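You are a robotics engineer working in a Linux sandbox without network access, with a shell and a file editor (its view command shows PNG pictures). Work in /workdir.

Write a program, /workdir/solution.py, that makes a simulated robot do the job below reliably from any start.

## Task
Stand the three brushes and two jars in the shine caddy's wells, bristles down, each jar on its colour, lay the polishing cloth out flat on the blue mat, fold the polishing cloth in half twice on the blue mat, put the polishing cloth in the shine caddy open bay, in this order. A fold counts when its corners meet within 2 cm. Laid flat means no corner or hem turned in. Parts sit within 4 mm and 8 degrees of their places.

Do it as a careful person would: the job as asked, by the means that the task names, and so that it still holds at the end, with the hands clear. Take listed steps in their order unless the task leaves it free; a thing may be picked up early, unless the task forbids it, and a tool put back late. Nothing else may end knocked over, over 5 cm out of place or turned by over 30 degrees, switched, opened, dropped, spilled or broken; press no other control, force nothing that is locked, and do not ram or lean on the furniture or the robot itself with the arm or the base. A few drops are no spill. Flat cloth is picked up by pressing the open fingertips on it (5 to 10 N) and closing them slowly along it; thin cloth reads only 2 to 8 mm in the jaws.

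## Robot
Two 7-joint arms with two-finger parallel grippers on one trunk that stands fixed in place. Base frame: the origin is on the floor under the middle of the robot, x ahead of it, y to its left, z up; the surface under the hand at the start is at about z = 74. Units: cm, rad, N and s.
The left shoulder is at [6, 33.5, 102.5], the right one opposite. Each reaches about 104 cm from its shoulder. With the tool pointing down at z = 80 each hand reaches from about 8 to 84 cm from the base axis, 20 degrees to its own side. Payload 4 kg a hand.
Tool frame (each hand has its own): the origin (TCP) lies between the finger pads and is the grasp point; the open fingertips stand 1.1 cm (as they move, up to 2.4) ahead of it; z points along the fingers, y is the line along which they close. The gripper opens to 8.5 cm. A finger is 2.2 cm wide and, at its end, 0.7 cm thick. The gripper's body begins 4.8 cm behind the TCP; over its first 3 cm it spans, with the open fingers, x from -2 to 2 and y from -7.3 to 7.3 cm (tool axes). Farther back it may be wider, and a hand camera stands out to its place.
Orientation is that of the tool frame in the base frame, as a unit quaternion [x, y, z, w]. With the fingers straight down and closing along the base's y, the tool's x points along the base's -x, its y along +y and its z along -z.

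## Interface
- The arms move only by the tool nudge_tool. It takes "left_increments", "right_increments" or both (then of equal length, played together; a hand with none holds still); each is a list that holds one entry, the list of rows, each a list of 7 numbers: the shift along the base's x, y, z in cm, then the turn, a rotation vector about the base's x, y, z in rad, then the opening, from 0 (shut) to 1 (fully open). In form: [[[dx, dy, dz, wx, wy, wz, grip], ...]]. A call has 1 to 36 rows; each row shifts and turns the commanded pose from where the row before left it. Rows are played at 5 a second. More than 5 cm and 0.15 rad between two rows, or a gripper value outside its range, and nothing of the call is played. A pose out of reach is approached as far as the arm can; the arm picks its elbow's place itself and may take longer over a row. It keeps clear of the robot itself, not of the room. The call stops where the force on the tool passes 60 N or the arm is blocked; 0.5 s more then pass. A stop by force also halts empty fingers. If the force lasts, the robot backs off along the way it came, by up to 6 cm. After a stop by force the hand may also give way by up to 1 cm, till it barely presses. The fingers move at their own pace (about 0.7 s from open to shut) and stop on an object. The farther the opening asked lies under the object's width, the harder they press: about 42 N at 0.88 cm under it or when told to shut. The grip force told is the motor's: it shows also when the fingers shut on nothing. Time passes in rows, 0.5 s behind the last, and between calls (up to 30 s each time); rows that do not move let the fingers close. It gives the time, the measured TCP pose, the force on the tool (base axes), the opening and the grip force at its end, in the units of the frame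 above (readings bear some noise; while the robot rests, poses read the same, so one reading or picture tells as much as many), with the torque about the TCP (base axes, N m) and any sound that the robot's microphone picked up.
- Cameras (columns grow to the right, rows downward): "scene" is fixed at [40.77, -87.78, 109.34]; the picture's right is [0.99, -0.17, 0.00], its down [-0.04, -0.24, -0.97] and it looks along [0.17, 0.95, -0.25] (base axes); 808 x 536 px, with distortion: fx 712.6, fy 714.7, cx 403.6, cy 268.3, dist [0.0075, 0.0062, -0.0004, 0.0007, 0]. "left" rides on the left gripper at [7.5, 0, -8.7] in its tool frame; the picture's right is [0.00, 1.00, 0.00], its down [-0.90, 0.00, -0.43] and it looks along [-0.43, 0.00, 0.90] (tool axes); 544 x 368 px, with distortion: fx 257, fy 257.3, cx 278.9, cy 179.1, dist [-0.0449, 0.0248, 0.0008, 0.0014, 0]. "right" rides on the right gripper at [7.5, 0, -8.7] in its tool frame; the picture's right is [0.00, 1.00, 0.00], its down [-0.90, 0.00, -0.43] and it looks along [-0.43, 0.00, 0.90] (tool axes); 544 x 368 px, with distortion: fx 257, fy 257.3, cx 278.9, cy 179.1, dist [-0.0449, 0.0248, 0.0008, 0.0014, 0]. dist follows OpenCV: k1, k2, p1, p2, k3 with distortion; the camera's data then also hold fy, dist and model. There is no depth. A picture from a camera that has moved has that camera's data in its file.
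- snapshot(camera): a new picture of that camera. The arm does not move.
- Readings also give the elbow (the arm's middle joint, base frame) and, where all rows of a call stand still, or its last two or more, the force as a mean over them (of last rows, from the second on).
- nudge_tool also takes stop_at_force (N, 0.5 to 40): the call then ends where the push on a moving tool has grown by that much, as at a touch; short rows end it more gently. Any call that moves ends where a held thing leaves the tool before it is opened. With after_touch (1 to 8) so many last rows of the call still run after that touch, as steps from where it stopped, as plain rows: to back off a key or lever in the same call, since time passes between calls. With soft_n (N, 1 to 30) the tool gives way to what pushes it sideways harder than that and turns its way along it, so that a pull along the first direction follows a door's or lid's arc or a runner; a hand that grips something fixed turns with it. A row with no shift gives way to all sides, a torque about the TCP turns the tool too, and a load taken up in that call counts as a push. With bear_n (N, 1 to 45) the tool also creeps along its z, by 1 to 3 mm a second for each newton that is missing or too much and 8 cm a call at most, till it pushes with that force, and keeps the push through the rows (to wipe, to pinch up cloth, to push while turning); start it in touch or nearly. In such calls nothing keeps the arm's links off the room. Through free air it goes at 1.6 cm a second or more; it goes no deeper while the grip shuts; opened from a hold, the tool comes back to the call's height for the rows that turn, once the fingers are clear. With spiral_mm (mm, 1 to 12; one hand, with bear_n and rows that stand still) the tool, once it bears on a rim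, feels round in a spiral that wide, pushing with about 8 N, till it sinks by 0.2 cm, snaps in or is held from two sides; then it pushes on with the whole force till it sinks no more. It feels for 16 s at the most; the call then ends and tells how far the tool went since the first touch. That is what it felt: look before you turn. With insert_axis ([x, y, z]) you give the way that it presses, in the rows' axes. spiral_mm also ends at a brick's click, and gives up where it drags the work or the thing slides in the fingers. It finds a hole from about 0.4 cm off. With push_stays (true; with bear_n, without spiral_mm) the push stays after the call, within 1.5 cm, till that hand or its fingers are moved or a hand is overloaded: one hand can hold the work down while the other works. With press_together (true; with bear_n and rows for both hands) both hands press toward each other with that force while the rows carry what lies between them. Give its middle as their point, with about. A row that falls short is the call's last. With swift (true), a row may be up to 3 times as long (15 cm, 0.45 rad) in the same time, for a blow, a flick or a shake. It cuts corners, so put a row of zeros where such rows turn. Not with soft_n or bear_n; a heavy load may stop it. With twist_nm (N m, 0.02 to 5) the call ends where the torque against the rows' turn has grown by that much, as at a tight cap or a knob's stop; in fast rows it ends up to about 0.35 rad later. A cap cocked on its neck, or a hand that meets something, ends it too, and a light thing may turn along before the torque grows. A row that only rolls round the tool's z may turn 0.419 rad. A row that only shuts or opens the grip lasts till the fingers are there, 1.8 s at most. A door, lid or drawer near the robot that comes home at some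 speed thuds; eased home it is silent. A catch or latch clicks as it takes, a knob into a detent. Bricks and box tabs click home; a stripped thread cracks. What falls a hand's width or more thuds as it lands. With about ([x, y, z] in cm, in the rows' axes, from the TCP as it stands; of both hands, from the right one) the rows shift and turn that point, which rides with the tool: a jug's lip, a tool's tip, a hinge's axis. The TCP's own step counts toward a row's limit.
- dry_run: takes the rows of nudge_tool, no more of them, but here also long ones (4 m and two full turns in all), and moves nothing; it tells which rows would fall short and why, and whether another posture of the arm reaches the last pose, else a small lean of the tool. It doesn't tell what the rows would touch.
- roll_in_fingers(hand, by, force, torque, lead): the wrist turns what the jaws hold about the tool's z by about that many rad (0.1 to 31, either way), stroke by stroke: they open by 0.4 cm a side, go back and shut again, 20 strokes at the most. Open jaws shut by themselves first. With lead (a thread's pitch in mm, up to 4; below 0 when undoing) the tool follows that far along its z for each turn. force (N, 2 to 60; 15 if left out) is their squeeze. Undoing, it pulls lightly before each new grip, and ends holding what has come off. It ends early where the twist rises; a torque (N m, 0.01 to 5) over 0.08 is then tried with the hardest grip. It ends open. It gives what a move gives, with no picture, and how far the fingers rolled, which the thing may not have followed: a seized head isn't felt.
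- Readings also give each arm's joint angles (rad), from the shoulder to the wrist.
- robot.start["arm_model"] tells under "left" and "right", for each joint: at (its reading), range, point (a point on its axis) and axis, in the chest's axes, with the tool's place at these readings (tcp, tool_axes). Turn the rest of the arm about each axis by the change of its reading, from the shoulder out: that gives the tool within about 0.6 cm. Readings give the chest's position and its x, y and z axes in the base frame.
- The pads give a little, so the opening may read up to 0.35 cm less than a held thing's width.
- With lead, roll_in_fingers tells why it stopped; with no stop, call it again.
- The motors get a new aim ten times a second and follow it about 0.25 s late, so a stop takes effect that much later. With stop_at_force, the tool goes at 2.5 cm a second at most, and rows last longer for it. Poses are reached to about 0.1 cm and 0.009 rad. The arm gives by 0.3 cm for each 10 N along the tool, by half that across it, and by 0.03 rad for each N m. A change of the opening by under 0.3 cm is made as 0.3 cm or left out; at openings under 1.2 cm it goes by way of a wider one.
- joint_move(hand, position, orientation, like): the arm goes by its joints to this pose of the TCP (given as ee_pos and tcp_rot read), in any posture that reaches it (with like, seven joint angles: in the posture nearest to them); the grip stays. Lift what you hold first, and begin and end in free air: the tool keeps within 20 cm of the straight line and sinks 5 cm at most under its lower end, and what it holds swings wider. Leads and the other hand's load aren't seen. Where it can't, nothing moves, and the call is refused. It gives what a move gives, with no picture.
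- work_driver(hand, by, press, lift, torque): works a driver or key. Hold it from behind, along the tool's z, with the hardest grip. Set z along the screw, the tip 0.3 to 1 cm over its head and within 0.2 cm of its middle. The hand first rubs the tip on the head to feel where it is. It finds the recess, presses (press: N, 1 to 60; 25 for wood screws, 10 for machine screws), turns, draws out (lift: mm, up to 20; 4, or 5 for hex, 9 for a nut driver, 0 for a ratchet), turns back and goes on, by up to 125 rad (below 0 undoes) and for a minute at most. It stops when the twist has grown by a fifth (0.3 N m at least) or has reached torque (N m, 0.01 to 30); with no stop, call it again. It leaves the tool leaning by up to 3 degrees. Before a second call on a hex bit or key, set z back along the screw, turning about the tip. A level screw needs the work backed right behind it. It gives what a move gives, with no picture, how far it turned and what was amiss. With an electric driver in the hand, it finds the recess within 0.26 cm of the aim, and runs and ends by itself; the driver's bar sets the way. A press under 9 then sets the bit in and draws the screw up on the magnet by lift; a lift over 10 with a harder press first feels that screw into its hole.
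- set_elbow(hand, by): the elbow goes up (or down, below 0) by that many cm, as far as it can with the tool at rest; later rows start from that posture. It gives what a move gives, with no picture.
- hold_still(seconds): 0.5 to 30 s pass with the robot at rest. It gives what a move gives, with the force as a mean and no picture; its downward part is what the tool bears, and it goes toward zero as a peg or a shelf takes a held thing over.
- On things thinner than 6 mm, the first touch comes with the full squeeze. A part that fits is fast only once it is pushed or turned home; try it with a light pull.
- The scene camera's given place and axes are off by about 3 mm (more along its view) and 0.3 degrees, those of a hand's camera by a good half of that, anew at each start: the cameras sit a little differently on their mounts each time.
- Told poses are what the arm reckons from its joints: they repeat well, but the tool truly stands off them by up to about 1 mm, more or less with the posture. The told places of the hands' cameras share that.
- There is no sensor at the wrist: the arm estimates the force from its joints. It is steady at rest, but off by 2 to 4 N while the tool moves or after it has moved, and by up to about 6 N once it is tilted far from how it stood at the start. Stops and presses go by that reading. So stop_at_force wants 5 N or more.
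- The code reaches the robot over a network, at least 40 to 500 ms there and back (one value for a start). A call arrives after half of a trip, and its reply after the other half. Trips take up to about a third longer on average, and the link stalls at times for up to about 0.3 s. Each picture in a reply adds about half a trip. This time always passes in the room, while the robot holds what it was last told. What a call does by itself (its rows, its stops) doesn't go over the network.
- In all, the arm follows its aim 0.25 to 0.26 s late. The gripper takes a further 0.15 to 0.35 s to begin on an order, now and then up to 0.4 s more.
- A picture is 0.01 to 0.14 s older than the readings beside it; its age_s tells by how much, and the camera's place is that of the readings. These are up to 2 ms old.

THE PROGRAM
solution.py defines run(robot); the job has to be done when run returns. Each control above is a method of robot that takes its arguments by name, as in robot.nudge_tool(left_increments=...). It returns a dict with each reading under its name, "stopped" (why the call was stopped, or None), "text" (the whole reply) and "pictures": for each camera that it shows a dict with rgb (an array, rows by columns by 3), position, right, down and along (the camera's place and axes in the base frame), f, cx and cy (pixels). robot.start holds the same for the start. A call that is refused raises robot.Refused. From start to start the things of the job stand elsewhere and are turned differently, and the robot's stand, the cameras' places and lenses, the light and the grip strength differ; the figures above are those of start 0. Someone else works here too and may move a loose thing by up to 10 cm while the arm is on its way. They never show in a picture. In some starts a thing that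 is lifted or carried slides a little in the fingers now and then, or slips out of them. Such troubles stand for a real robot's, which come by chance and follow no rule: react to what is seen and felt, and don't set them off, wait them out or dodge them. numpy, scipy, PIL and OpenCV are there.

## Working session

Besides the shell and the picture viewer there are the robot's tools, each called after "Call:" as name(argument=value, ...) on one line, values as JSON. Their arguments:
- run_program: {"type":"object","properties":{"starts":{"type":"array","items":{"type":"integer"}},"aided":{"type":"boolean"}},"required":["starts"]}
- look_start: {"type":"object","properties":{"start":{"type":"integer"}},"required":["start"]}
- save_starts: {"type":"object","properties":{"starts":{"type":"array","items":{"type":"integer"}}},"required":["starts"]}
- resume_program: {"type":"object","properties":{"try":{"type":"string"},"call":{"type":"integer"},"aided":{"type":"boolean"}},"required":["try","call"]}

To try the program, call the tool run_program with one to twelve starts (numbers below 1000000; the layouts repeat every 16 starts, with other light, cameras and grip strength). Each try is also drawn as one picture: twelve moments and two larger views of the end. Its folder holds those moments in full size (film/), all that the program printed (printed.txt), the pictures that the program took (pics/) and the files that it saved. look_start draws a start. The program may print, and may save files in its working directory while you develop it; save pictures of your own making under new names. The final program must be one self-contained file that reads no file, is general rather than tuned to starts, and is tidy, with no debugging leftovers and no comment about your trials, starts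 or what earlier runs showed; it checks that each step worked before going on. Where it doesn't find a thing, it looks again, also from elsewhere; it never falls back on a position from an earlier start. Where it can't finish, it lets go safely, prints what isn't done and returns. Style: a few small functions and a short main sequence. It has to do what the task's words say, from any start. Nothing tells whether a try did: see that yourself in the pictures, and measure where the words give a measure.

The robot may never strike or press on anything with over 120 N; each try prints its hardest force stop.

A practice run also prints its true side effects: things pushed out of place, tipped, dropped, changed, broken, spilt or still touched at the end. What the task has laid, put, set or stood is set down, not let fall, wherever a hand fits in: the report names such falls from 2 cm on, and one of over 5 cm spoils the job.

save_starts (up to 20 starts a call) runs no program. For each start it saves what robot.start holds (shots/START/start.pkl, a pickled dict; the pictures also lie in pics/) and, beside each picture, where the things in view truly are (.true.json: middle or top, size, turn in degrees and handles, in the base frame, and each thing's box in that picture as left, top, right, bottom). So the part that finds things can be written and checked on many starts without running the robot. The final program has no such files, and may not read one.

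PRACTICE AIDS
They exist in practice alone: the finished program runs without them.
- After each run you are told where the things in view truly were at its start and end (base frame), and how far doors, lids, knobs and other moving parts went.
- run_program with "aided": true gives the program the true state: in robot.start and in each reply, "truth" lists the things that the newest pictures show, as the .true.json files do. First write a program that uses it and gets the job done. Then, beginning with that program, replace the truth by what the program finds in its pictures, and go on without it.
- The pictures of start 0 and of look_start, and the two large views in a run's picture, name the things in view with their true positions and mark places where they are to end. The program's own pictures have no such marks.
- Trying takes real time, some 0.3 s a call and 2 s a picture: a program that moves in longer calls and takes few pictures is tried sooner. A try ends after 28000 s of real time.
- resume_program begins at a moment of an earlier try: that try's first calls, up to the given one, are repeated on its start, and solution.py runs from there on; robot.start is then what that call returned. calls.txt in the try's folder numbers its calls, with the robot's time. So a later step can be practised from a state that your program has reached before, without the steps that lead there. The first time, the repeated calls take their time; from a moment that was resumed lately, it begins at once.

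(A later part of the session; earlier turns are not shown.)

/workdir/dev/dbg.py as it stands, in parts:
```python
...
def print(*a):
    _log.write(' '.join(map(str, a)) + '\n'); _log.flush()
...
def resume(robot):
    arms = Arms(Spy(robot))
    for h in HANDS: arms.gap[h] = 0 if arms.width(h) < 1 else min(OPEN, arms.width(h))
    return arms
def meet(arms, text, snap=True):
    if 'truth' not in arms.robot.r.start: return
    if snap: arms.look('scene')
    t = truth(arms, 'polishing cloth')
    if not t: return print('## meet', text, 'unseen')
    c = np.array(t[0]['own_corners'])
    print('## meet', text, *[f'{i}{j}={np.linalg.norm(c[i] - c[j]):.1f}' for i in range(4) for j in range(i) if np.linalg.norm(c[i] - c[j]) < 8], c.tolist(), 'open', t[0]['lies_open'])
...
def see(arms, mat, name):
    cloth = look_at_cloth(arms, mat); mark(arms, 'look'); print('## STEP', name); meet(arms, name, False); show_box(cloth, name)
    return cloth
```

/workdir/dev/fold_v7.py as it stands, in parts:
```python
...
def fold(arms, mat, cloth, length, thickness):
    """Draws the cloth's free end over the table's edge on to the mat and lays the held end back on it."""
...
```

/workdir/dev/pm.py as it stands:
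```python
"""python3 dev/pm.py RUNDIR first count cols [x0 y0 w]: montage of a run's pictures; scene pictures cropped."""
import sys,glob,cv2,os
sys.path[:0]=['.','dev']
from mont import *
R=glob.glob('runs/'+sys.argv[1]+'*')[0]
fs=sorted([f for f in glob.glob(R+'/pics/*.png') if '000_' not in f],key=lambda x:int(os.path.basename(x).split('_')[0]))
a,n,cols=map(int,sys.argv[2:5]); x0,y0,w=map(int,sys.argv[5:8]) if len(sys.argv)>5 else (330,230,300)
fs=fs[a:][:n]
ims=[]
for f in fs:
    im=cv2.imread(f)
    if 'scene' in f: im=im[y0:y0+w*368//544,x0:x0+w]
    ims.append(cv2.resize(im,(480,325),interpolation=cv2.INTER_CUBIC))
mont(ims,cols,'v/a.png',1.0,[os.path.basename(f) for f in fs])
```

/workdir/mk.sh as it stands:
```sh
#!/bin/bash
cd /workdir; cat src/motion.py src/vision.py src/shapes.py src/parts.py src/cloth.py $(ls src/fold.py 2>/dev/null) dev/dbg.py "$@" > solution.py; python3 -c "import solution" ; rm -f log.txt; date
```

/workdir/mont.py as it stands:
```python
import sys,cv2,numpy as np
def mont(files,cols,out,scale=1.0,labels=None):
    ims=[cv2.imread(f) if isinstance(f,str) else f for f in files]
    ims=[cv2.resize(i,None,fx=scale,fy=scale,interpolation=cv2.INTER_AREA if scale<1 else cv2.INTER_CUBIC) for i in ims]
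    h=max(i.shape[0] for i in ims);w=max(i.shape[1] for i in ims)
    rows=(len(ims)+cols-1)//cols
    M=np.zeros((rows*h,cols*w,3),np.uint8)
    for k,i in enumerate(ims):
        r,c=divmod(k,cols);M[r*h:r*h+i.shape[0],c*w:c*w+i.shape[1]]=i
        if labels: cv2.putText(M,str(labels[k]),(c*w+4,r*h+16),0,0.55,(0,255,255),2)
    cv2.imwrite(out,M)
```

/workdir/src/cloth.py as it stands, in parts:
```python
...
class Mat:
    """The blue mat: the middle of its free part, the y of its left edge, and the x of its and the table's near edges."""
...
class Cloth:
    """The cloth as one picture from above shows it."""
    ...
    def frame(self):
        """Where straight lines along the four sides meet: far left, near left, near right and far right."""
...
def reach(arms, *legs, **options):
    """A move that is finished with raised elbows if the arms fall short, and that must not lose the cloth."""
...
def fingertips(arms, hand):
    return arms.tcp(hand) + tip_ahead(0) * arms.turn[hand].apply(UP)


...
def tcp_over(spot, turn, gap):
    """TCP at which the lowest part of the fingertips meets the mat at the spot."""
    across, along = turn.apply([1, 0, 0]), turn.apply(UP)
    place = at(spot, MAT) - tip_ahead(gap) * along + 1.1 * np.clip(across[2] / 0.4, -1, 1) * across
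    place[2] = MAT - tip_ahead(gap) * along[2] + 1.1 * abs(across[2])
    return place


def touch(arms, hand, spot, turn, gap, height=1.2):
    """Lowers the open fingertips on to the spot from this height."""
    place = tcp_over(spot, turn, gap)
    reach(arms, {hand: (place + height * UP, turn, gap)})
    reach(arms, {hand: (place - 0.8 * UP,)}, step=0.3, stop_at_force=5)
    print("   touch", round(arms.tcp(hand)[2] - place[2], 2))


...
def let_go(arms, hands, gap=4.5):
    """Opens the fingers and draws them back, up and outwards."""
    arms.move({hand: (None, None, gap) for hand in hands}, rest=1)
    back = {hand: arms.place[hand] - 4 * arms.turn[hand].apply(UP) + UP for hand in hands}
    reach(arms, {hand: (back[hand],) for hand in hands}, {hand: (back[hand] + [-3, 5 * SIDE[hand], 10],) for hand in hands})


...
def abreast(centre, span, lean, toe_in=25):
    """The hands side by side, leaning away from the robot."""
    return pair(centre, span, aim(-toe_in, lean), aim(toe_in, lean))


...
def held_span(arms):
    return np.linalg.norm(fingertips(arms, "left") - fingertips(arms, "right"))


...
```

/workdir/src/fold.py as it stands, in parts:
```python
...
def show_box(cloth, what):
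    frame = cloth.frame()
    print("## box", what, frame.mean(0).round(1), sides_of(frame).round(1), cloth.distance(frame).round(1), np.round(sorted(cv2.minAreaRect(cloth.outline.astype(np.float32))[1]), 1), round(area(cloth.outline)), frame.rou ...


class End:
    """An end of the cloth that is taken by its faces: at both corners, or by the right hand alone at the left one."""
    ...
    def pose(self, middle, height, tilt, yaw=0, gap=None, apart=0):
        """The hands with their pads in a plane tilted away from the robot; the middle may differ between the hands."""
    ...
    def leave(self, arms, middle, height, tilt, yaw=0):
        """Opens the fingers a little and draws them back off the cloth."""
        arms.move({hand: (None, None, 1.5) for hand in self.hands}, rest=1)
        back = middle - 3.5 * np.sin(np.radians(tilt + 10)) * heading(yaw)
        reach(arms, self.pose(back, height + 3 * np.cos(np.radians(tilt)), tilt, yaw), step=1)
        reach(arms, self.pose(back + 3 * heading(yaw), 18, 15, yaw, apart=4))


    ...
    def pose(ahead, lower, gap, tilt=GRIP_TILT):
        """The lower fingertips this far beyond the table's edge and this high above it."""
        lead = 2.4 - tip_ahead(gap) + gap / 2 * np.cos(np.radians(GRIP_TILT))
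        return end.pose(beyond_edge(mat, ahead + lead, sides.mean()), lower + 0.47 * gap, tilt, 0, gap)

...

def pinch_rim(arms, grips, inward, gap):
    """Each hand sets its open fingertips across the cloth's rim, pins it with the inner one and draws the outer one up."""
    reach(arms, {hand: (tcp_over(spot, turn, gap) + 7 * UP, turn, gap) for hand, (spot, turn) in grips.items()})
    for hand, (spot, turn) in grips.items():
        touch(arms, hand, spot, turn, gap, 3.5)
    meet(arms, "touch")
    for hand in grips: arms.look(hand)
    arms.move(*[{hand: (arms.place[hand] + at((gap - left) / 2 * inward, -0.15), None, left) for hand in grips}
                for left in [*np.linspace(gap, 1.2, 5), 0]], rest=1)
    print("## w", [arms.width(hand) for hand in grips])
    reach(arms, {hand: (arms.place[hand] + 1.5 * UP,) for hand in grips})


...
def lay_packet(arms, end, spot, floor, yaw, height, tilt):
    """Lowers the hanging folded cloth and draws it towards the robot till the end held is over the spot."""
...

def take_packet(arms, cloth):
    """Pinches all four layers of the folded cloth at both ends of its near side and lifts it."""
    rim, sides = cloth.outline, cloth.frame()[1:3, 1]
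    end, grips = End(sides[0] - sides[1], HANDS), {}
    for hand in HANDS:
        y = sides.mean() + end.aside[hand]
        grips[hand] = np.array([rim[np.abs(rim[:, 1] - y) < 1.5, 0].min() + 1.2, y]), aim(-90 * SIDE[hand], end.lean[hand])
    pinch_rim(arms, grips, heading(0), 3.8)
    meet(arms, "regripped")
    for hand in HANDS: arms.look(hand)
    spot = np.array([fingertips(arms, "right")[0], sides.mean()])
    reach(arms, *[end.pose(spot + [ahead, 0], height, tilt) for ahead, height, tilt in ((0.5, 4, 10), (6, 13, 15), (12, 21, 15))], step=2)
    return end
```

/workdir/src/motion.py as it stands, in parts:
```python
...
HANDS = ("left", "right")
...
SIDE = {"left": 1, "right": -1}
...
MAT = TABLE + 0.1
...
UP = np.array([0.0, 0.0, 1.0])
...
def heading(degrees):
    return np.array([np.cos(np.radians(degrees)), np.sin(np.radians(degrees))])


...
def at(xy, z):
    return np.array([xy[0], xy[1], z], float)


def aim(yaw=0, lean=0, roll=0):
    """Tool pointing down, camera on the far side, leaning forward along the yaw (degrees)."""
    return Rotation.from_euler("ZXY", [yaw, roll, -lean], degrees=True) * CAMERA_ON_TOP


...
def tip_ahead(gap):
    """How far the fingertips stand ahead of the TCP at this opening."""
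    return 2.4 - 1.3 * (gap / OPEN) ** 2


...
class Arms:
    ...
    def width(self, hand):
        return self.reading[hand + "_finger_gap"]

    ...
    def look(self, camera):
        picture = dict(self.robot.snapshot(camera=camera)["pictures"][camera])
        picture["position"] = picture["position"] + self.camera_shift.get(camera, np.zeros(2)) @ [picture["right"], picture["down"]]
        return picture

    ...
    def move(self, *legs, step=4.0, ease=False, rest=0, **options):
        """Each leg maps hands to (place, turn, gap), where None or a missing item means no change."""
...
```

```bash
cd /workdir; grep -E '^##|!!' runs/088*/log.txt | cut -c1-260; python3 dev/pm.py 088 -20 20 4 300 260 340
```

```text
## meet f1 10=0.5 32=0.7 [[46.9, -4.5, 71.9], [46.8, -4.7, 72.3], [46.3, 20.6, 73.7], [46.9, 20.7, 74.0]] open 0.49
## box f1 [54.6  8. ] [16.4 25.6 14.9 26.3] [0.5 0.5 0.5 0.2] [16.3 26.7] 405 [[62.9, 20.8], [46.5, 21.1], [47.0, -4.6], [61.9, -5.4]]
## untwist left [-2.927, -0.396, -1.99, 1.829, -0.951, 1.241, 1.794]
   !! ['right hand out of reach, approached as far as the arm can: row 1']
## w 8.52 0.24 juts [2.48 1.98] sides [21.1 -4.8]
## tips [48.89 19.44 75.95]
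## meet gripped 10=0.4 32=0.9 [[46.5, -4.5, 72.2], [46.5, -4.7, 72.6], [46.7, 20.3, 76.5], [47.4, 20.7, 76.2]] open 0.5
## meet touch 10=0.5 32=0.9 [[46.5, -4.4, 72.2], [46.5, -4.7, 72.6], [46.7, 20.3, 76.5], [47.4, 20.7, 76.2]] open 0.51
## w [0.32]
## meet pinched 10=0.6 32=0.9 [[46.7, -4.3, 72.1], [46.6, -4.6, 72.6], [46.7, 20.3, 76.5], [47.4, 20.7, 76.2]] open 0.49
## meet top 10=0.7 32=1.0 [[47.1, -5.1, 71.9], [46.9, -5.3, 72.5], [47.0, 8.5, 84.3], [48.0, 8.6, 84.5]] open 0.31
## lower -4.899999999999999 -5.299999999999997
## meet down2 10=0.7 20=5.5 21=5.0 30=5.2 31=4.7 32=1.2 [[47.2, -5.0, 71.8], [47.0, -5.4, 72.4], [46.0, -3.6, 77.0], [46.8, -4.5, 77.0]] open 0.26
## meet f2 10=0.5 20=1.2 21=1.3 30=2.1 31=1.8 32=1.8 [[47.3, -5.1, 71.8], [47.2, -5.4, 72.2], [46.3, -4.5, 71.9], [46.4, -4.7, 73.7]] open 0.26
## box f2 [53.9  1.3] [16.  12.7 16.1 13.1] [0.3 0.7 0.7 0.6] [13.2 16.6] 204 [[61.7, 7.8], [45.7, 7.8], [46.0, -4.9], [62.2, -5.3]]
   !! ['left hand out of reach, approached as far as the arm can: row 1']
   !! ['right hand out of reach, approached as far as the arm can: row 1']
## w 0.48 0.4 juts [3.18 2.88] sides [ 7.8 -5.1]
## tips [48.66  5.34 76.06]
## tips [49.24 -3.59 75.93]
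## meet gripped 10=1.2 20=2.3 21=1.5 30=1.2 31=0.7 32=1.2 [[47.8, -4.6, 76.1], [46.7, -5.0, 76.4], [45.7, -4.0, 76.8], [46.8, -4.3, 76.6]] open 0.25
## meet hang 10=1.2 20=2.2 21=1.5 30=1.0 31=0.7 32=1.2 [[72.3, -4.5, 95.7], [72.1, -4.9, 96.8], [71.9, -3.8, 97.8], [72.3, -4.2, 96.7]] open 0.07
## meet laid 10=1.2 20=2.2 21=1.5 30=1.0 31=0.8 32=1.3 [[58.0, -4.5, 77.2], [57.5, -4.9, 78.2], [57.1, -3.8, 79.1], [57.8, -4.2, 78.1]] open 0.22
## meet rest 10=0.6 20=1.5 21=1.1 30=0.9 31=1.0 32=1.3 [[56.4, -5.1, 74.2], [55.9, -5.4, 74.3], [55.1, -4.8, 74.8], [56.4, -4.8, 75.0]] open 0.26
## box rest [62.9  1.9] [16.5 12.8 16.4 13.2] [0.6 0.4 0.6 0.1] [13.4 16.9] 213 [[71.0, 9.2], [54.5, 7.6], [55.0, -5.2], [71.3, -4.0]]
## meet touch 10=0.6 20=1.4 21=1.0 30=0.8 31=1.0 32=1.3 [[56.4, -5.1, 74.2], [55.9, -5.4, 74.3], [55.1, -4.8, 74.6], [56.4, -4.8, 74.9]] open 0.26
## w [1.04, 0.16]
## meet regripped 10=0.5 20=1.3 21=1.0 30=2.4 31=2.8 32=2.9 [[56.2, -4.9, 74.2], [55.7, -5.1, 74.3], [55.2, -4.6, 75.0], [58.0, -4.2, 75.6]] open 0.24
## meet hang 10=2.8 20=5.7 21=4.9 [[66.6, 16.4, 84.5], [65.4, 14.0, 83.8], [67.5, 11.7, 87.6], [71.7, -1.0, 94.2]] open 0.18
## meet laid 10=1.9 21=7.0 32=7.1 [[61.8, 12.5, 74.2], [61.5, 10.6, 74.2], [56.2, 6.1, 74.3], [57.9, -0.4, 76.5]] open 0.28
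## look {} [[61.8, 12.5, 74.2], [61.5, 10.6, 74.2], [56.1, 5.9, 74.2], [55.5, 2.4, 74.2]] open 0.29 top 79.0 edges [ 1.9  7.2  3.6 11.9]
## STEP end
## meet end 10=1.9 21=7.2 32=3.6 [[61.8, 12.5, 74.2], [61.5, 10.6, 74.2], [56.1, 5.9, 74.2], [55.5, 2.4, 74.2]] open 0.29
## box end [64.7  8.5] [22.  12.1 13.7 20.5] [5.8 0.3 1.  0.2] [16.5 19.2] 237 [[78.8, 17.9], [57.3, 13.6], [54.6, 1.9], [68.2, 0.4]]
```

View /workdir/v/a.png

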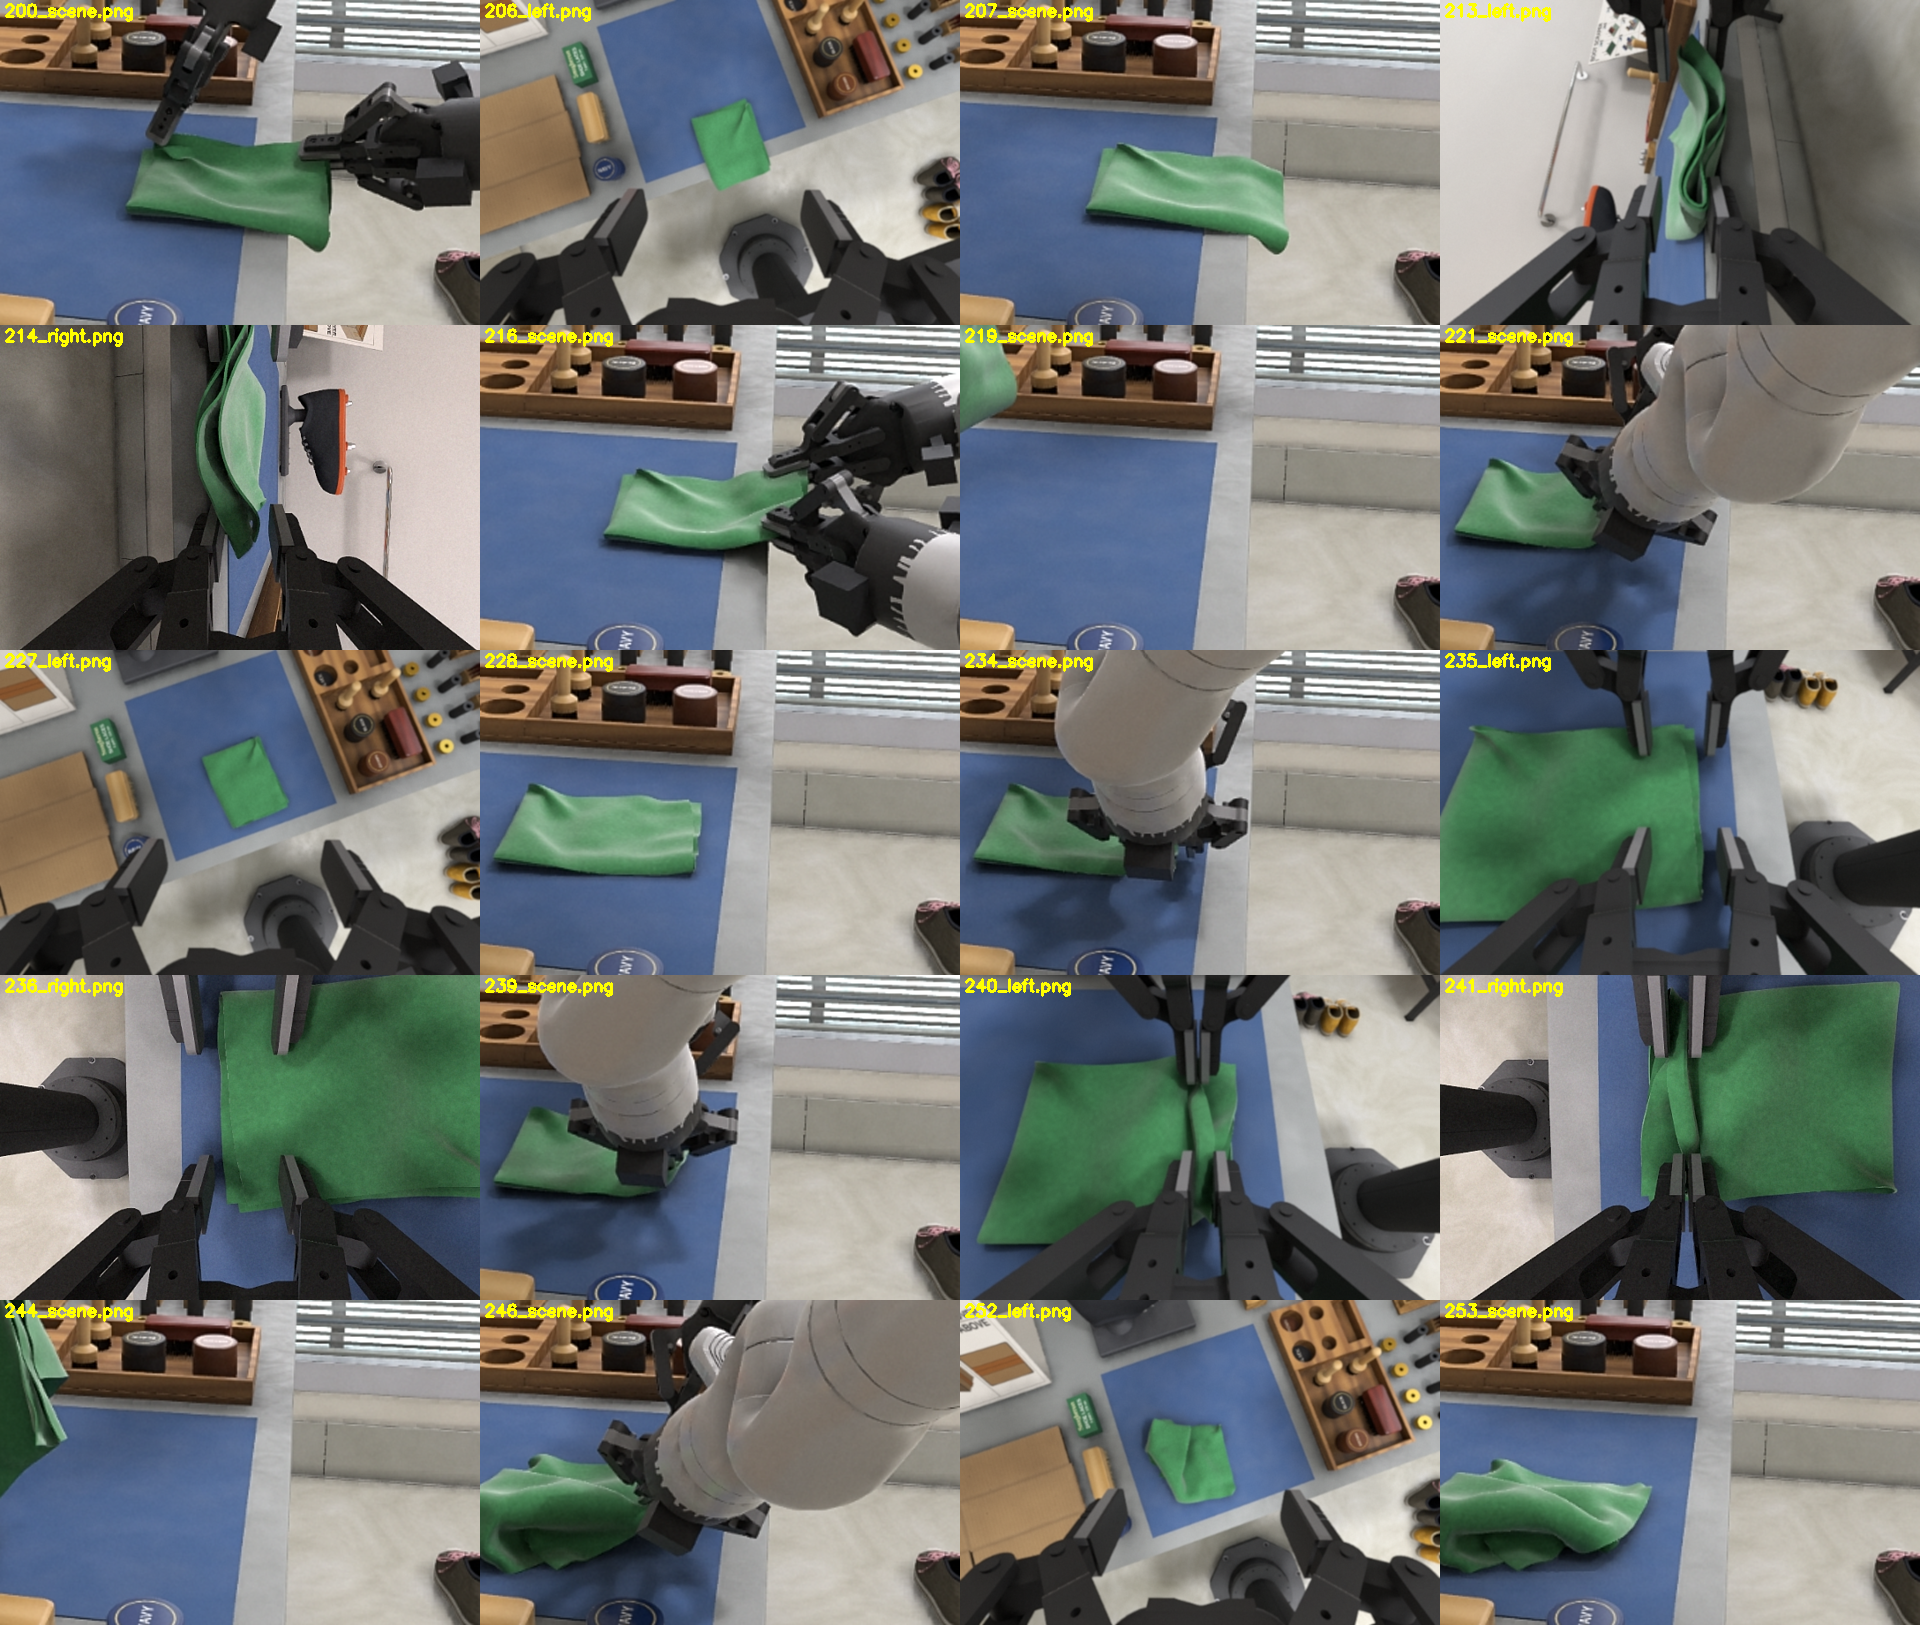

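```bash
cd /workdir && grep -n -A22 'box rest' runs/088*/log.txt | cut -c1-330; grep -n 'touch' runs/087*/log.txt | cut -c1-100; sed -n '205,240p' runs/088*/calls.txt | cut -c1-150
```

```text
81:## box rest [62.9  1.9] [16.5 12.8 16.4 13.2] [0.6 0.4 0.6 0.1] [13.4 16.9] 213 [[71.0, 9.2], [54.5, 7.6], [55.0, -5.2], [71.3, -4.0]]
82-[56] t=346.1/204 l p=[55.7, 5.92, 83.49] a=[-90, 48, 0] f=[0.8, 0.6, 0.6] gap=3.84 e=[40, 50, 121] q=[-0.5, 1.1, -1.0, 1.6, 0.0, 0.5, 1.5] r p=[56.29, -3.5, 83.43] a=[90, 22, 0] f=[-0.9, -1.1, 0.3] gap=3.76 e=[38, -34, 130] q=[-0.0, 0.9, -0.6, 1.5, 0.2, 0.7, 1.0]
83-[57] t=346.9/205 l p=[55.76, 5.89, 80.03] a=[-90, 48, 0] f=[1.7, 0.6, 0.2] gap=3.84 e=[41, 50, 118] q=[-0.4, 1.2, -0.9, 1.6, 0.0, 0.5, 1.5]
84-[58] t=350.1/208 STOP l p=[55.72, 5.91, 76.7] a=[-90, 48, 0] f=[0.8, 1.1, 2.8] gap=3.84 e=[42, 51, 116] q=[-0.4, 1.3, -0.9, 1.6, 0.1, 0.5, 1.5]
85-   touch 0.35
86-[59] t=351.0/210 r p=[56.26, -3.46, 79.94] a=[90, 22, 0] f=[-1.1, -0.9, -0.3] gap=3.76 e=[40, -34, 128] q=[0.0, 0.9, -0.6, 1.5, 0.2, 0.7, 1.1]
87-[60] t=354.0/215 STOP r p=[56.32, -3.46, 77.05] a=[90, 22, 0] f=[-0.6, -0.9, 2.4] gap=3.76 e=[41, -33, 126] q=[0.0, 1.0, -0.6, 1.5, 0.2, 0.6, 1.1]
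88-   touch 0.55
89-[61] snap scene
90-## meet touch 10=0.6 20=1.4 21=1.0 30=0.8 31=1.0 32=1.3 [[56.4, -5.1, 74.2], [55.9, -5.4, 74.3], [55.1, -4.8, 74.6], [56.4, -4.8, 74.9]] open 0.26
91-[62] snap left
92-[63] snap right
93-[64] t=356.7/225 l p=[57.56, 5.84, 76.76] a=[-90, 48, 0] f=[-0.2, -0.3, 4.4] gap=1.04 e=[42, 50, 115] q=[-0.4, 1.3, -0.9, 1.6, 0.1, 0.5, 1.5] r p=[58.13, -3.4, 77.11] a=[90, 22, 0] f=[-4.2, -1.6, 7.3] gap=0.16 e=[41, -33, 125] q=[0.0, 1.0, -0.6, 1.4, 0.2, 0.7, 1.1]
94-## w [1.04, 0.16]
95-[65] t=358.2/229 l p=[57.64, 5.96, 78.03] a=[-90, 48, 0] f=[0.8, -1.3, -0.1] gap=1.04 e=[42, 50, 116] q=[-0.4, 1.3, -0.9, 1.6, 0.1, 0.5, 1.5] r p=[58.18, -3.43, 78.26] a=[90, 22, 0] f=[-1.4, -0.2, -0.3] gap=0.16 e=[41, -33, 126] q=[0.0, 1.0, -0.6, 1.4, 0.2, 0.7, 1.1]
96-[66] snap scene
97-## meet regripped 10=0.5 20=1.3 21=1.0 30=2.4 31=2.8 32=2.9 [[56.2, -4.9, 74.2], [55.7, -5.1, 74.3], [55.2, -4.6, 75.0], [58.0, -4.2, 75.6]] open 0.24
98-[67] snap left
99-[68] snap right
100-[69] t=361.7/242 l p=[69.29, 6.33, 97.39] a=[-91, 48, 15] f=[0.1, -11.3, -1.1] gap=1.04 e=[39, 47, 124] q=[-0.4, 1.0, -1.1, 1.2, 0.1, 0.8, 1.5] r p=[69.21, -3.56, 97.63] a=[91, 23, -15] f=[0.6, 9.3, 1.5] gap=0.16 e=[37, -33, 131] q=[0.0, 0.8, -0.7, 1.1, 0.2, 0.9, 1.1]
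101-[70] t=363.5/246 l p=[71.03, 9.7, 96.34] a=[-91, 49, 15] f=[1.3, -15.0, -1.1] gap=1.04 e=[40, 49, 122] q=[-0.4, 1.1, -1.1, 1.1, 0.1, 0.9, 1.6] r p=[71.17, -0.28, 96.76] a=[90, 22, -15] f=[-0.9, 14.6, 1.4] gap=0.16 e=[39, -30, 129] q=[0.1, 0.9, -0.6, 0.9, 0.3, 1.0, 1.1]
102-[71] snap scene
103-## meet hang 10=2.8 20=5.7 21=4.9 [[66.6, 16.4, 84.5], [65.4, 14.0, 83.8], [67.5, 11.7, 87.6], [71.7, -1.0, 94.2]] open 0.18
25:   touch 0.31
82:## meet touch 10=0.7 20=1.8 21=2.0 30=1.9 31=2.2 32=0.8 [[55.0, -5.3, 74.2], [54.5, -5.7, 74.5], 
205 358.2 s snapshot
206 358.3 s snapshot
207 358.4 s snapshot
208 361.7 s nudge_tool
209 363.5 s nudge_tool
210 363.5 s snapshot
211 368.9 s nudge_tool
212 369.0 s snapshot
213 371.2 s nudge_tool
214 372.7 s nudge_tool
215 374.8 s nudge_tool
216 377.1 s nudge_tool
217 379.8 s nudge_tool
218 379.8 s snapshot
219 379.9 s snapshot
```

```bash
cd /workdir && python3 - <<'E'
p='src/fold.py'; s=open(p).read()
s=s.replace("def pinch_rim(arms, grips, inward, gap):","def pinch_rim(arms, grips, inward, gap, slope=0):")
s=s.replace("at((gap - left) / 2 * inward, -0.15), None, left)","(gap - left) / 2 * at(inward, -slope) - 0.15 * UP, None, left)")
s=s.replace("""    place = tcp_over(spot, turn, gap)""","XX")
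a=s.index('def take_packet')
s=s[:a]+'''def take_packet(arms, cloth):
    """Pinches all four layers of the folded cloth at both ends of its near side and lifts it."""
    rim, sides = cloth.outline, cloth.frame()[1:3, 1]
    end, grips = End(sides[0] - sides[1], HANDS), {}
    for hand in HANDS:
        y = sides.mean() + end.aside[hand]
        spot = np.array([rim[np.abs(rim[:, 1] - y) < 1.5, 0].min() + 1.2, y])
        grips[hand] = spot, aim(-90 * SIDE[hand], end.lean[hand], 9 * SIDE[hand])
    pinch_rim(arms, grips, heading(0), 3.6, np.sin(np.radians(9)))
    meet(arms, "regripped")
    for hand in HANDS: arms.look(hand)
    spot = np.array([fingertips(arms, "right")[0], sides.mean()])
    end.aside = {hand: fingertips(arms, hand)[1] - spot[1] - 0.15 * SIDE[hand] for hand in HANDS}
    reach(arms, *[end.pose(spot + [ahead, 0], height, tilt) for ahead, height, tilt in ((0.5, 4, 10), (6, 13, 15), (12, 21, 15))], step=2)
    return end
'''
open(p,'w').write(s)
E
cat > dev/e44.py <<'E'

def run(robot):
    arms = resume(robot)
    mat = Mat([70.7, 3.2], 20.8, 52.8, 48.78)
    arms.camera_shift = {'left': np.array([0.08, 0.32]), 'right': np.array([0.02, 0])}
    cloth = Cloth(arms.look('left'), mat)
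    meet(arms, 'rest'); show_box(cloth, 'rest')
    end = take_packet(arms, cloth)
    spot = np.array([58, 5.])
    lay_packet(arms, end, spot, MAT, 0, 2.2, 28)
    end.leave(arms, spot, 2.2, 28)
    see(arms, mat, 'end')
E
./mk.sh dev/e44.py; sed -n '190,196p' runs/088*/calls.txt
```

```text
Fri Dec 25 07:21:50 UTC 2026
190 337.0 s nudge_tool
191 339.1 s nudge_tool
192 342.5 s nudge_tool
193 342.5 s snapshot
194 342.6 s snapshot
195 346.1 s nudge_tool
196 346.9 s nudge_tool
```

Call:
resume_program(try="088_start11", call=192, aided=true)

```text
start 11: the program ran to its end; ended at 378 s after 27 calls; force stops 0; side effects: none; picture: runs/089_start11/film.png
truly, at the start (base frame, cm): black cream jar middle [65.2, -23.6, 76.9], turned 0.0 degrees; brown cream jar middle [57.4, -23.6, 76.9], turned 0.0 degrees; dauber brush middle [71.8, -23.3, 78.7], turned -90.0 degrees; dauber brush middle [71.8, -31.3, 78.7], turned -90.0 degrees; shine brush middle [61.2, -31.3, 76.8], turned 0.0 degrees; polishing cloth middle [78.1, -6.7, 76.0], its own corners [[73.6, 1.4, 74.2], [69.3, -7.6, 74.5], [84.9, -9.7, 74.2], [84.1, 0.9, 74.3]], 24% lying open; blue mat top [70.8, 3.0, 74.1], turned -90.0 degrees; shine caddy open bay top [64.3, -27.3, 74.8], turned 0.0 degrees; navy cream jar middle [57.3, 26.3, 76.1], turned -90.0 degrees; thumb nut middle [55.8, -41.2, 74.7], turned -90.0 degrees; suede brush middle [68.3, 26.3, 76.0], turned -2.0 degrees; spacer middle [55.8, -46.8, 75.7], turned -90.0 degrees; thumb nut middle [62.0, -41.2, 74.7], turned -90.0 degrees; spacer middle [62.0, -46.8, 75.7], turned -90.0 degrees; sole brush middle [56.3, -56.5, 76.0], turned -88.0 degrees; thumb nut middle [68.2, -41.2, 74.7], turned -90.0 degrees
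truly, at the end (base frame, cm): black cream jar middle [65.2, -23.6, 76.9], turned 0.0 degrees; brown cream jar middle [57.4, -23.6, 76.9], turned 0.0 degrees; dauber brush middle [71.8, -23.3, 78.7], turned -90.0 degrees; dauber brush middle [71.8, -31.3, 78.7], turned -90.0 degrees; shine brush middle [61.2, -31.3, 76.8], turned 0.0 degrees; polishing cloth middle [64.6, 6.9, 75.3], its own corners [[62.6, 8.4, 74.2], [62.1, 8.7, 74.3], [56.3, -0.4, 75.0], [55.7, -0.4, 75.5]], 28% lying open; blue mat top [70.8, 3.0, 74.1], turned -90.0 degrees; shine caddy open bay top [64.3, -27.3, 74.8], turned 0.0 degrees; thumb nut middle [55.8, -41.2, 74.7], turned -90.0 degrees; thumb nut middle [62.0, -41.2, 74.7], turned -90.0 degrees; spacer middle [55.8, -46.8, 75.7], turned -90.0 degrees; spacer middle [62.0, -46.8, 75.7], turned -90.0 degrees; thumb nut middle [68.2, -41.2, 74.7], turned -90.0 degrees; shine caddy middle [71.0, -27.3, 75.4], turned 0.0 degrees; spacer middle [68.2, -46.8, 75.7], turned -90.0 degrees; navy cream jar middle [57.3, 26.3, 76.1], turned -90.0 degrees
truly, parts that move: brown carton back wall turns from 90 (shut) to 0 (open) degrees: 178 at the start, 178 to 178 on the way, 178 at the end; brown carton back top flap turns from 90 (shut) to 0 (open) degrees: 0 at the start, 0 to 0 on the way, 0 at the end; brown carton right bottom flap turns from 90 (shut) to 0 (open) degrees: -0 at the start, -0 to -0 on the way, -0 at the end; brown carton right wall turns from 90 (shut) to 0 (open) degrees: 2 at the start, 2 to 2 on the way, 2 at the end; brown carton back bottom flap turns from 90 (shut) to 0 (open) degrees: 0 at the start, 0 to 0 on the way, 0 at the end
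```

```bash
cd /workdir; grep -E '^##|!!|touch' runs/089*/log.txt | cut -c1-260; python3 dev/pm.py 089 -12 12 4 300 260 340
```

```text
## meet rest 10=0.6 20=1.5 21=1.1 30=0.9 31=1.0 32=1.3 [[56.4, -5.1, 74.2], [55.9, -5.4, 74.3], [55.1, -4.8, 74.8], [56.4, -4.8, 75.0]] open 0.26
## box rest [62.9  1.9] [16.4 12.8 16.4 13.2] [0.5 0.4 0.6 0.1] [13.4 16.8] 212 [[70.9, 9.2], [54.5, 7.6], [55.0, -5.2], [71.3, -4.0]]
   touch 0.4
   touch 0.47
## meet touch 10=0.6 20=1.4 21=1.0 30=0.7 31=0.9 32=1.2 [[56.4, -5.1, 74.2], [55.9, -5.4, 74.3], [55.1, -4.8, 74.6], [56.3, -4.8, 74.8]] open 0.26
## w [0.32, 0.32]
## meet regripped 10=0.3 20=2.8 21=2.5 30=3.3 31=3.1 32=0.7 [[56.4, -4.8, 74.2], [56.3, -4.7, 74.5], [57.7, -4.4, 76.6], [57.7, -4.1, 77.2]] open 0.24
## meet hang 10=5.5 32=0.5 [[65.1, 16.9, 85.3], [67.3, 12.7, 88.0], [71.6, -0.5, 95.2], [71.6, -0.3, 95.7]] open 0.14
## meet laid 10=0.6 32=0.7 [[62.6, 8.4, 74.2], [62.1, 8.7, 74.3], [57.4, -0.5, 77.2], [57.2, -0.2, 77.8]] open 0.25
## look {} [[62.6, 8.4, 74.2], [62.1, 8.7, 74.3], [56.3, -0.4, 75.0], [55.7, -0.4, 75.5]] open 0.28 top 78.2 edges [ 0.6 10.8  0.8 11.3]
## STEP end
## meet end 10=0.6 32=0.8 [[62.6, 8.4, 74.2], [62.1, 8.7, 74.3], [56.3, -0.4, 75.0], [55.7, -0.4, 75.5]] open 0.28
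## box end [63.9  6.5] [16.2 13.  16.8 15.1] [2.3 0.8 0.8 0.3] [15.1 17.6] 225 [[72.5, 14.5], [56.4, 12.5], [55.0, -0.4], [71.7, -0.6]]
```

View /workdir/v/a.png

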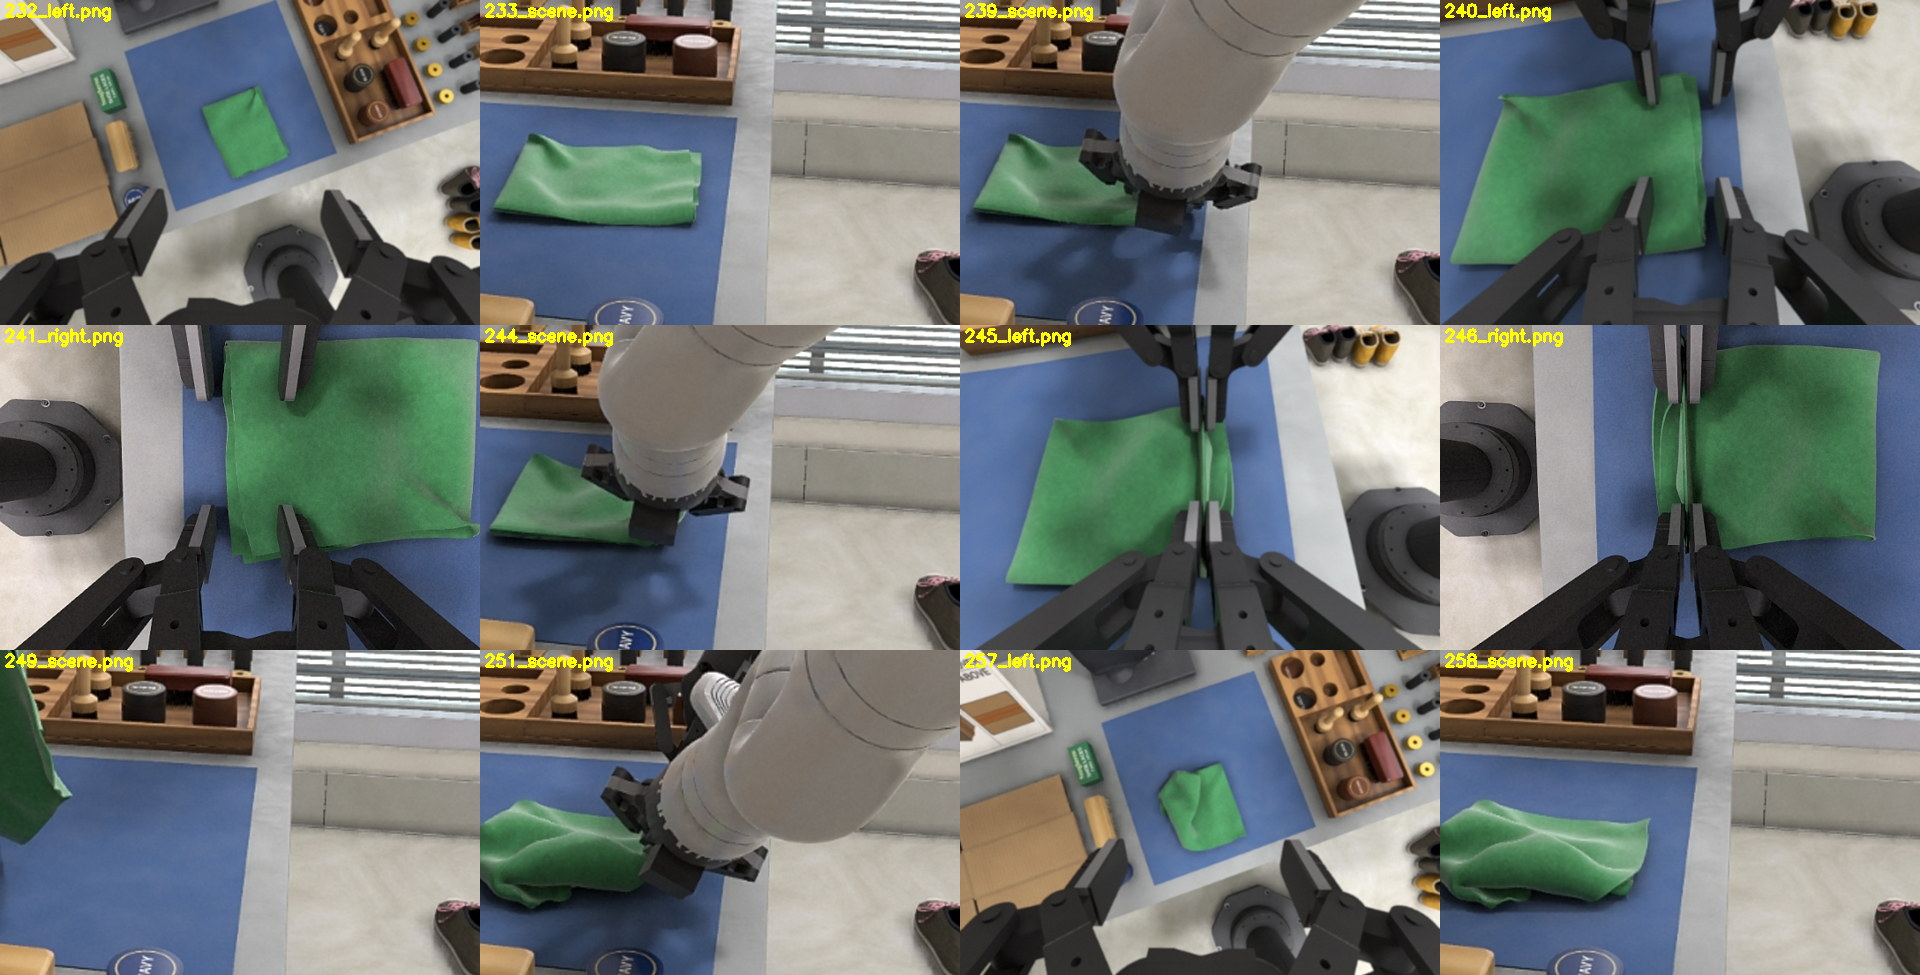

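```bash
cd /workdir && cat > dev/e45.py <<'E'

def run(robot):
    arms = resume(robot)
    mat = Mat([70.7, 3.2], 20.8, 52.8, 48.78)
    arms.camera_shift = {'left': np.array([0.08, 0.32]), 'right': np.array([0.02, 0])}
    cloth = Cloth(arms.look('left'), mat)
    frame = cloth.frame()
    LEAN = 35
    grips = {hand: (corner + 2.3 * heading(-45 * SIDE[hand]), aim(-45 * SIDE[hand], LEAN)) for hand, corner in zip(HANDS, frame[1:3])}
    reach(arms, {hand: (tcp_over(spot, turn, 6.2) + 7 * UP, turn, 6.2) for hand, (spot, turn) in grips.items()})
    for hand, (spot, turn) in grips.items():
        touch(arms, hand, spot, turn, 6.2, 2)
    for hand in HANDS: arms.look(hand)
    arms.move(*[{hand: (arms.place[hand] - 0.15 * UP + (tip_ahead(6.2) - tip_ahead(gap)) * 0.7 * arms.turn[hand].apply(UP), None, gap) for hand in HANDS} for gap in (6.2, 5, 4, 3, 2, 1.2, 0)], rest=1)
    print('## w', arms.width('left'), arms.width('right'))
    for hand in HANDS: arms.look(hand)
    meet(arms, 'closed')
    span = held_span(arms) - 0.2
    mid = (fingertips(arms, 'left') + fingertips(arms, 'right'))[:2] / 2
    reach(arms, *[abreast(at(mid + [ahead, 0], MAT + height), span, LEAN, 45) for ahead, height in ((0.5, 4), (6, 13), (12, 21))], step=2)
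    spot = np.array([58, 5.])
    poses = [abreast(at(spot + [ahead, 0], MAT + height), span, LEAN, 45) for ahead, height in ((14, 20), (14, 14), (11, 12), (4.5, 5.8), (0, 1.4))]
    reach(arms, poses[0], ease=True, step=3, rest=3)
    meet(arms, "hang")
    reach(arms, *poses[1:], step=1.2, rest=1)
    meet(arms, "laid")
    let_go(arms, HANDS, 3.5)
    see(arms, mat, 'end')
E
./mk.sh dev/e45.py
```

```text
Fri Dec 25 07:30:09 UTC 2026
```

Call:
resume_program(try="088_start11", call=192, aided=true)

```text
start 11: the program ran to its end; ended at 379 s after 23 calls; force stops 0; side effects: none; picture: runs/090_start11/film.png
truly, at the start (base frame, cm): black cream jar middle [65.2, -23.6, 76.9], turned 0.0 degrees; brown cream jar middle [57.4, -23.6, 76.9], turned 0.0 degrees; dauber brush middle [71.8, -23.3, 78.7], turned -90.0 degrees; dauber brush middle [71.8, -31.3, 78.7], turned -90.0 degrees; shine brush middle [61.2, -31.3, 76.8], turned 0.0 degrees; polishing cloth middle [78.1, -6.7, 76.0], its own corners [[73.6, 1.4, 74.2], [69.3, -7.6, 74.5], [84.9, -9.7, 74.2], [84.1, 0.9, 74.3]], 24% lying open; blue mat top [70.8, 3.0, 74.1], turned -90.0 degrees; shine caddy open bay top [64.3, -27.3, 74.8], turned 0.0 degrees; navy cream jar middle [57.3, 26.3, 76.1], turned -90.0 degrees; thumb nut middle [55.8, -41.2, 74.7], turned -90.0 degrees; suede brush middle [68.3, 26.3, 76.0], turned -2.0 degrees; spacer middle [55.8, -46.8, 75.7], turned -90.0 degrees; thumb nut middle [62.0, -41.2, 74.7], turned -90.0 degrees; spacer middle [62.0, -46.8, 75.7], turned -90.0 degrees; sole brush middle [56.3, -56.5, 76.0], turned -88.0 degrees; thumb nut middle [68.2, -41.2, 74.7], turned -90.0 degrees
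truly, at the end (base frame, cm): black cream jar middle [65.2, -23.6, 76.9], turned 0.0 degrees; brown cream jar middle [57.4, -23.6, 76.9], turned 0.0 degrees; dauber brush middle [71.8, -23.3, 78.7], turned -90.0 degrees; dauber brush middle [71.8, -31.3, 78.7], turned -90.0 degrees; shine brush middle [61.2, -31.3, 76.8], turned 0.0 degrees; polishing cloth middle [64.3, 6.9, 75.5], its own corners [[66.5, 14.5, 74.7], [62.9, 8.7, 74.2], [56.1, -0.4, 74.5], [56.4, -0.5, 75.8]], 24% lying open; blue mat top [70.8, 3.0, 74.1], turned -90.0 degrees; shine caddy open bay top [64.3, -27.3, 74.8], turned 0.0 degrees; thumb nut middle [55.8, -41.2, 74.7], turned -90.0 degrees; thumb nut middle [62.0, -41.2, 74.7], turned -90.0 degrees; spacer middle [55.8, -46.8, 75.7], turned -90.0 degrees; spacer middle [62.0, -46.8, 75.7], turned -90.0 degrees; thumb nut middle [68.2, -41.2, 74.7], turned -90.0 degrees; shine caddy middle [71.0, -27.3, 75.4], turned 0.0 degrees; spacer middle [68.2, -46.8, 75.7], turned -90.0 degrees; navy cream jar middle [57.3, 26.3, 76.1], turned -90.0 degrees
truly, parts that move: brown carton right bottom flap turns from 90 (shut) to 0 (open) degrees: -0 at the start, -0 to -0 on the way, -0 at the end; brown carton right wall turns from 90 (shut) to 0 (open) degrees: 2 at the start, 2 to 2 on the way, 2 at the end; brown carton back bottom flap turns from 90 (shut) to 0 (open) degrees: 0 at the start, 0 to 0 on the way, 0 at the end; brown carton back top flap turns from 90 (shut) to 0 (open) degrees: 0 at the start, 0 to 0 on the way, 0 at the end
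```

```bash
cd /workdir; grep -E '^##|!!|touch' runs/090*/log.txt | cut -c1-260; python3 dev/pm.py 090 -9 9 3 300 260 340
```

```text
   touch 0.15
   touch 0.13
## w 0.4 0.72
## meet closed 10=0.9 20=1.3 21=0.7 30=2.0 31=1.9 32=1.4 [[56.2, -4.3, 74.2], [55.4, -4.4, 74.5], [55.3, -4.1, 75.1], [56.1, -3.6, 76.1]] open 0.21
## meet hang 32=1.9 [[66.5, 13.7, 84.3], [66.1, 4.8, 87.1], [70.0, -0.2, 93.7], [70.7, 0.3, 95.4]] open 0.14
## meet laid 10=6.7 32=2.1 [[66.1, 14.4, 75.2], [62.9, 8.6, 74.2], [56.1, -0.1, 74.8], [56.8, 0.3, 76.7]] open 0.22
## look {} [[66.5, 14.5, 74.7], [62.9, 8.7, 74.2], [56.1, -0.4, 74.5], [56.4, -0.5, 75.8]] open 0.24 top 77.9 edges [ 6.8 11.4  1.3 18.1]
## STEP end
## meet end 10=6.8 32=1.3 [[66.5, 14.5, 74.7], [62.9, 8.7, 74.2], [56.1, -0.4, 74.5], [56.4, -0.5, 75.8]] open 0.24
## box end [64.7  6.6] [14.  10.3 17.5 14.2] [0.3 0.6 0.5 3.3] [14.  17.5] 189 [[70.6, 13.9], [56.8, 11.3], [57.1, 1.0], [74.5, 0.3]]
```

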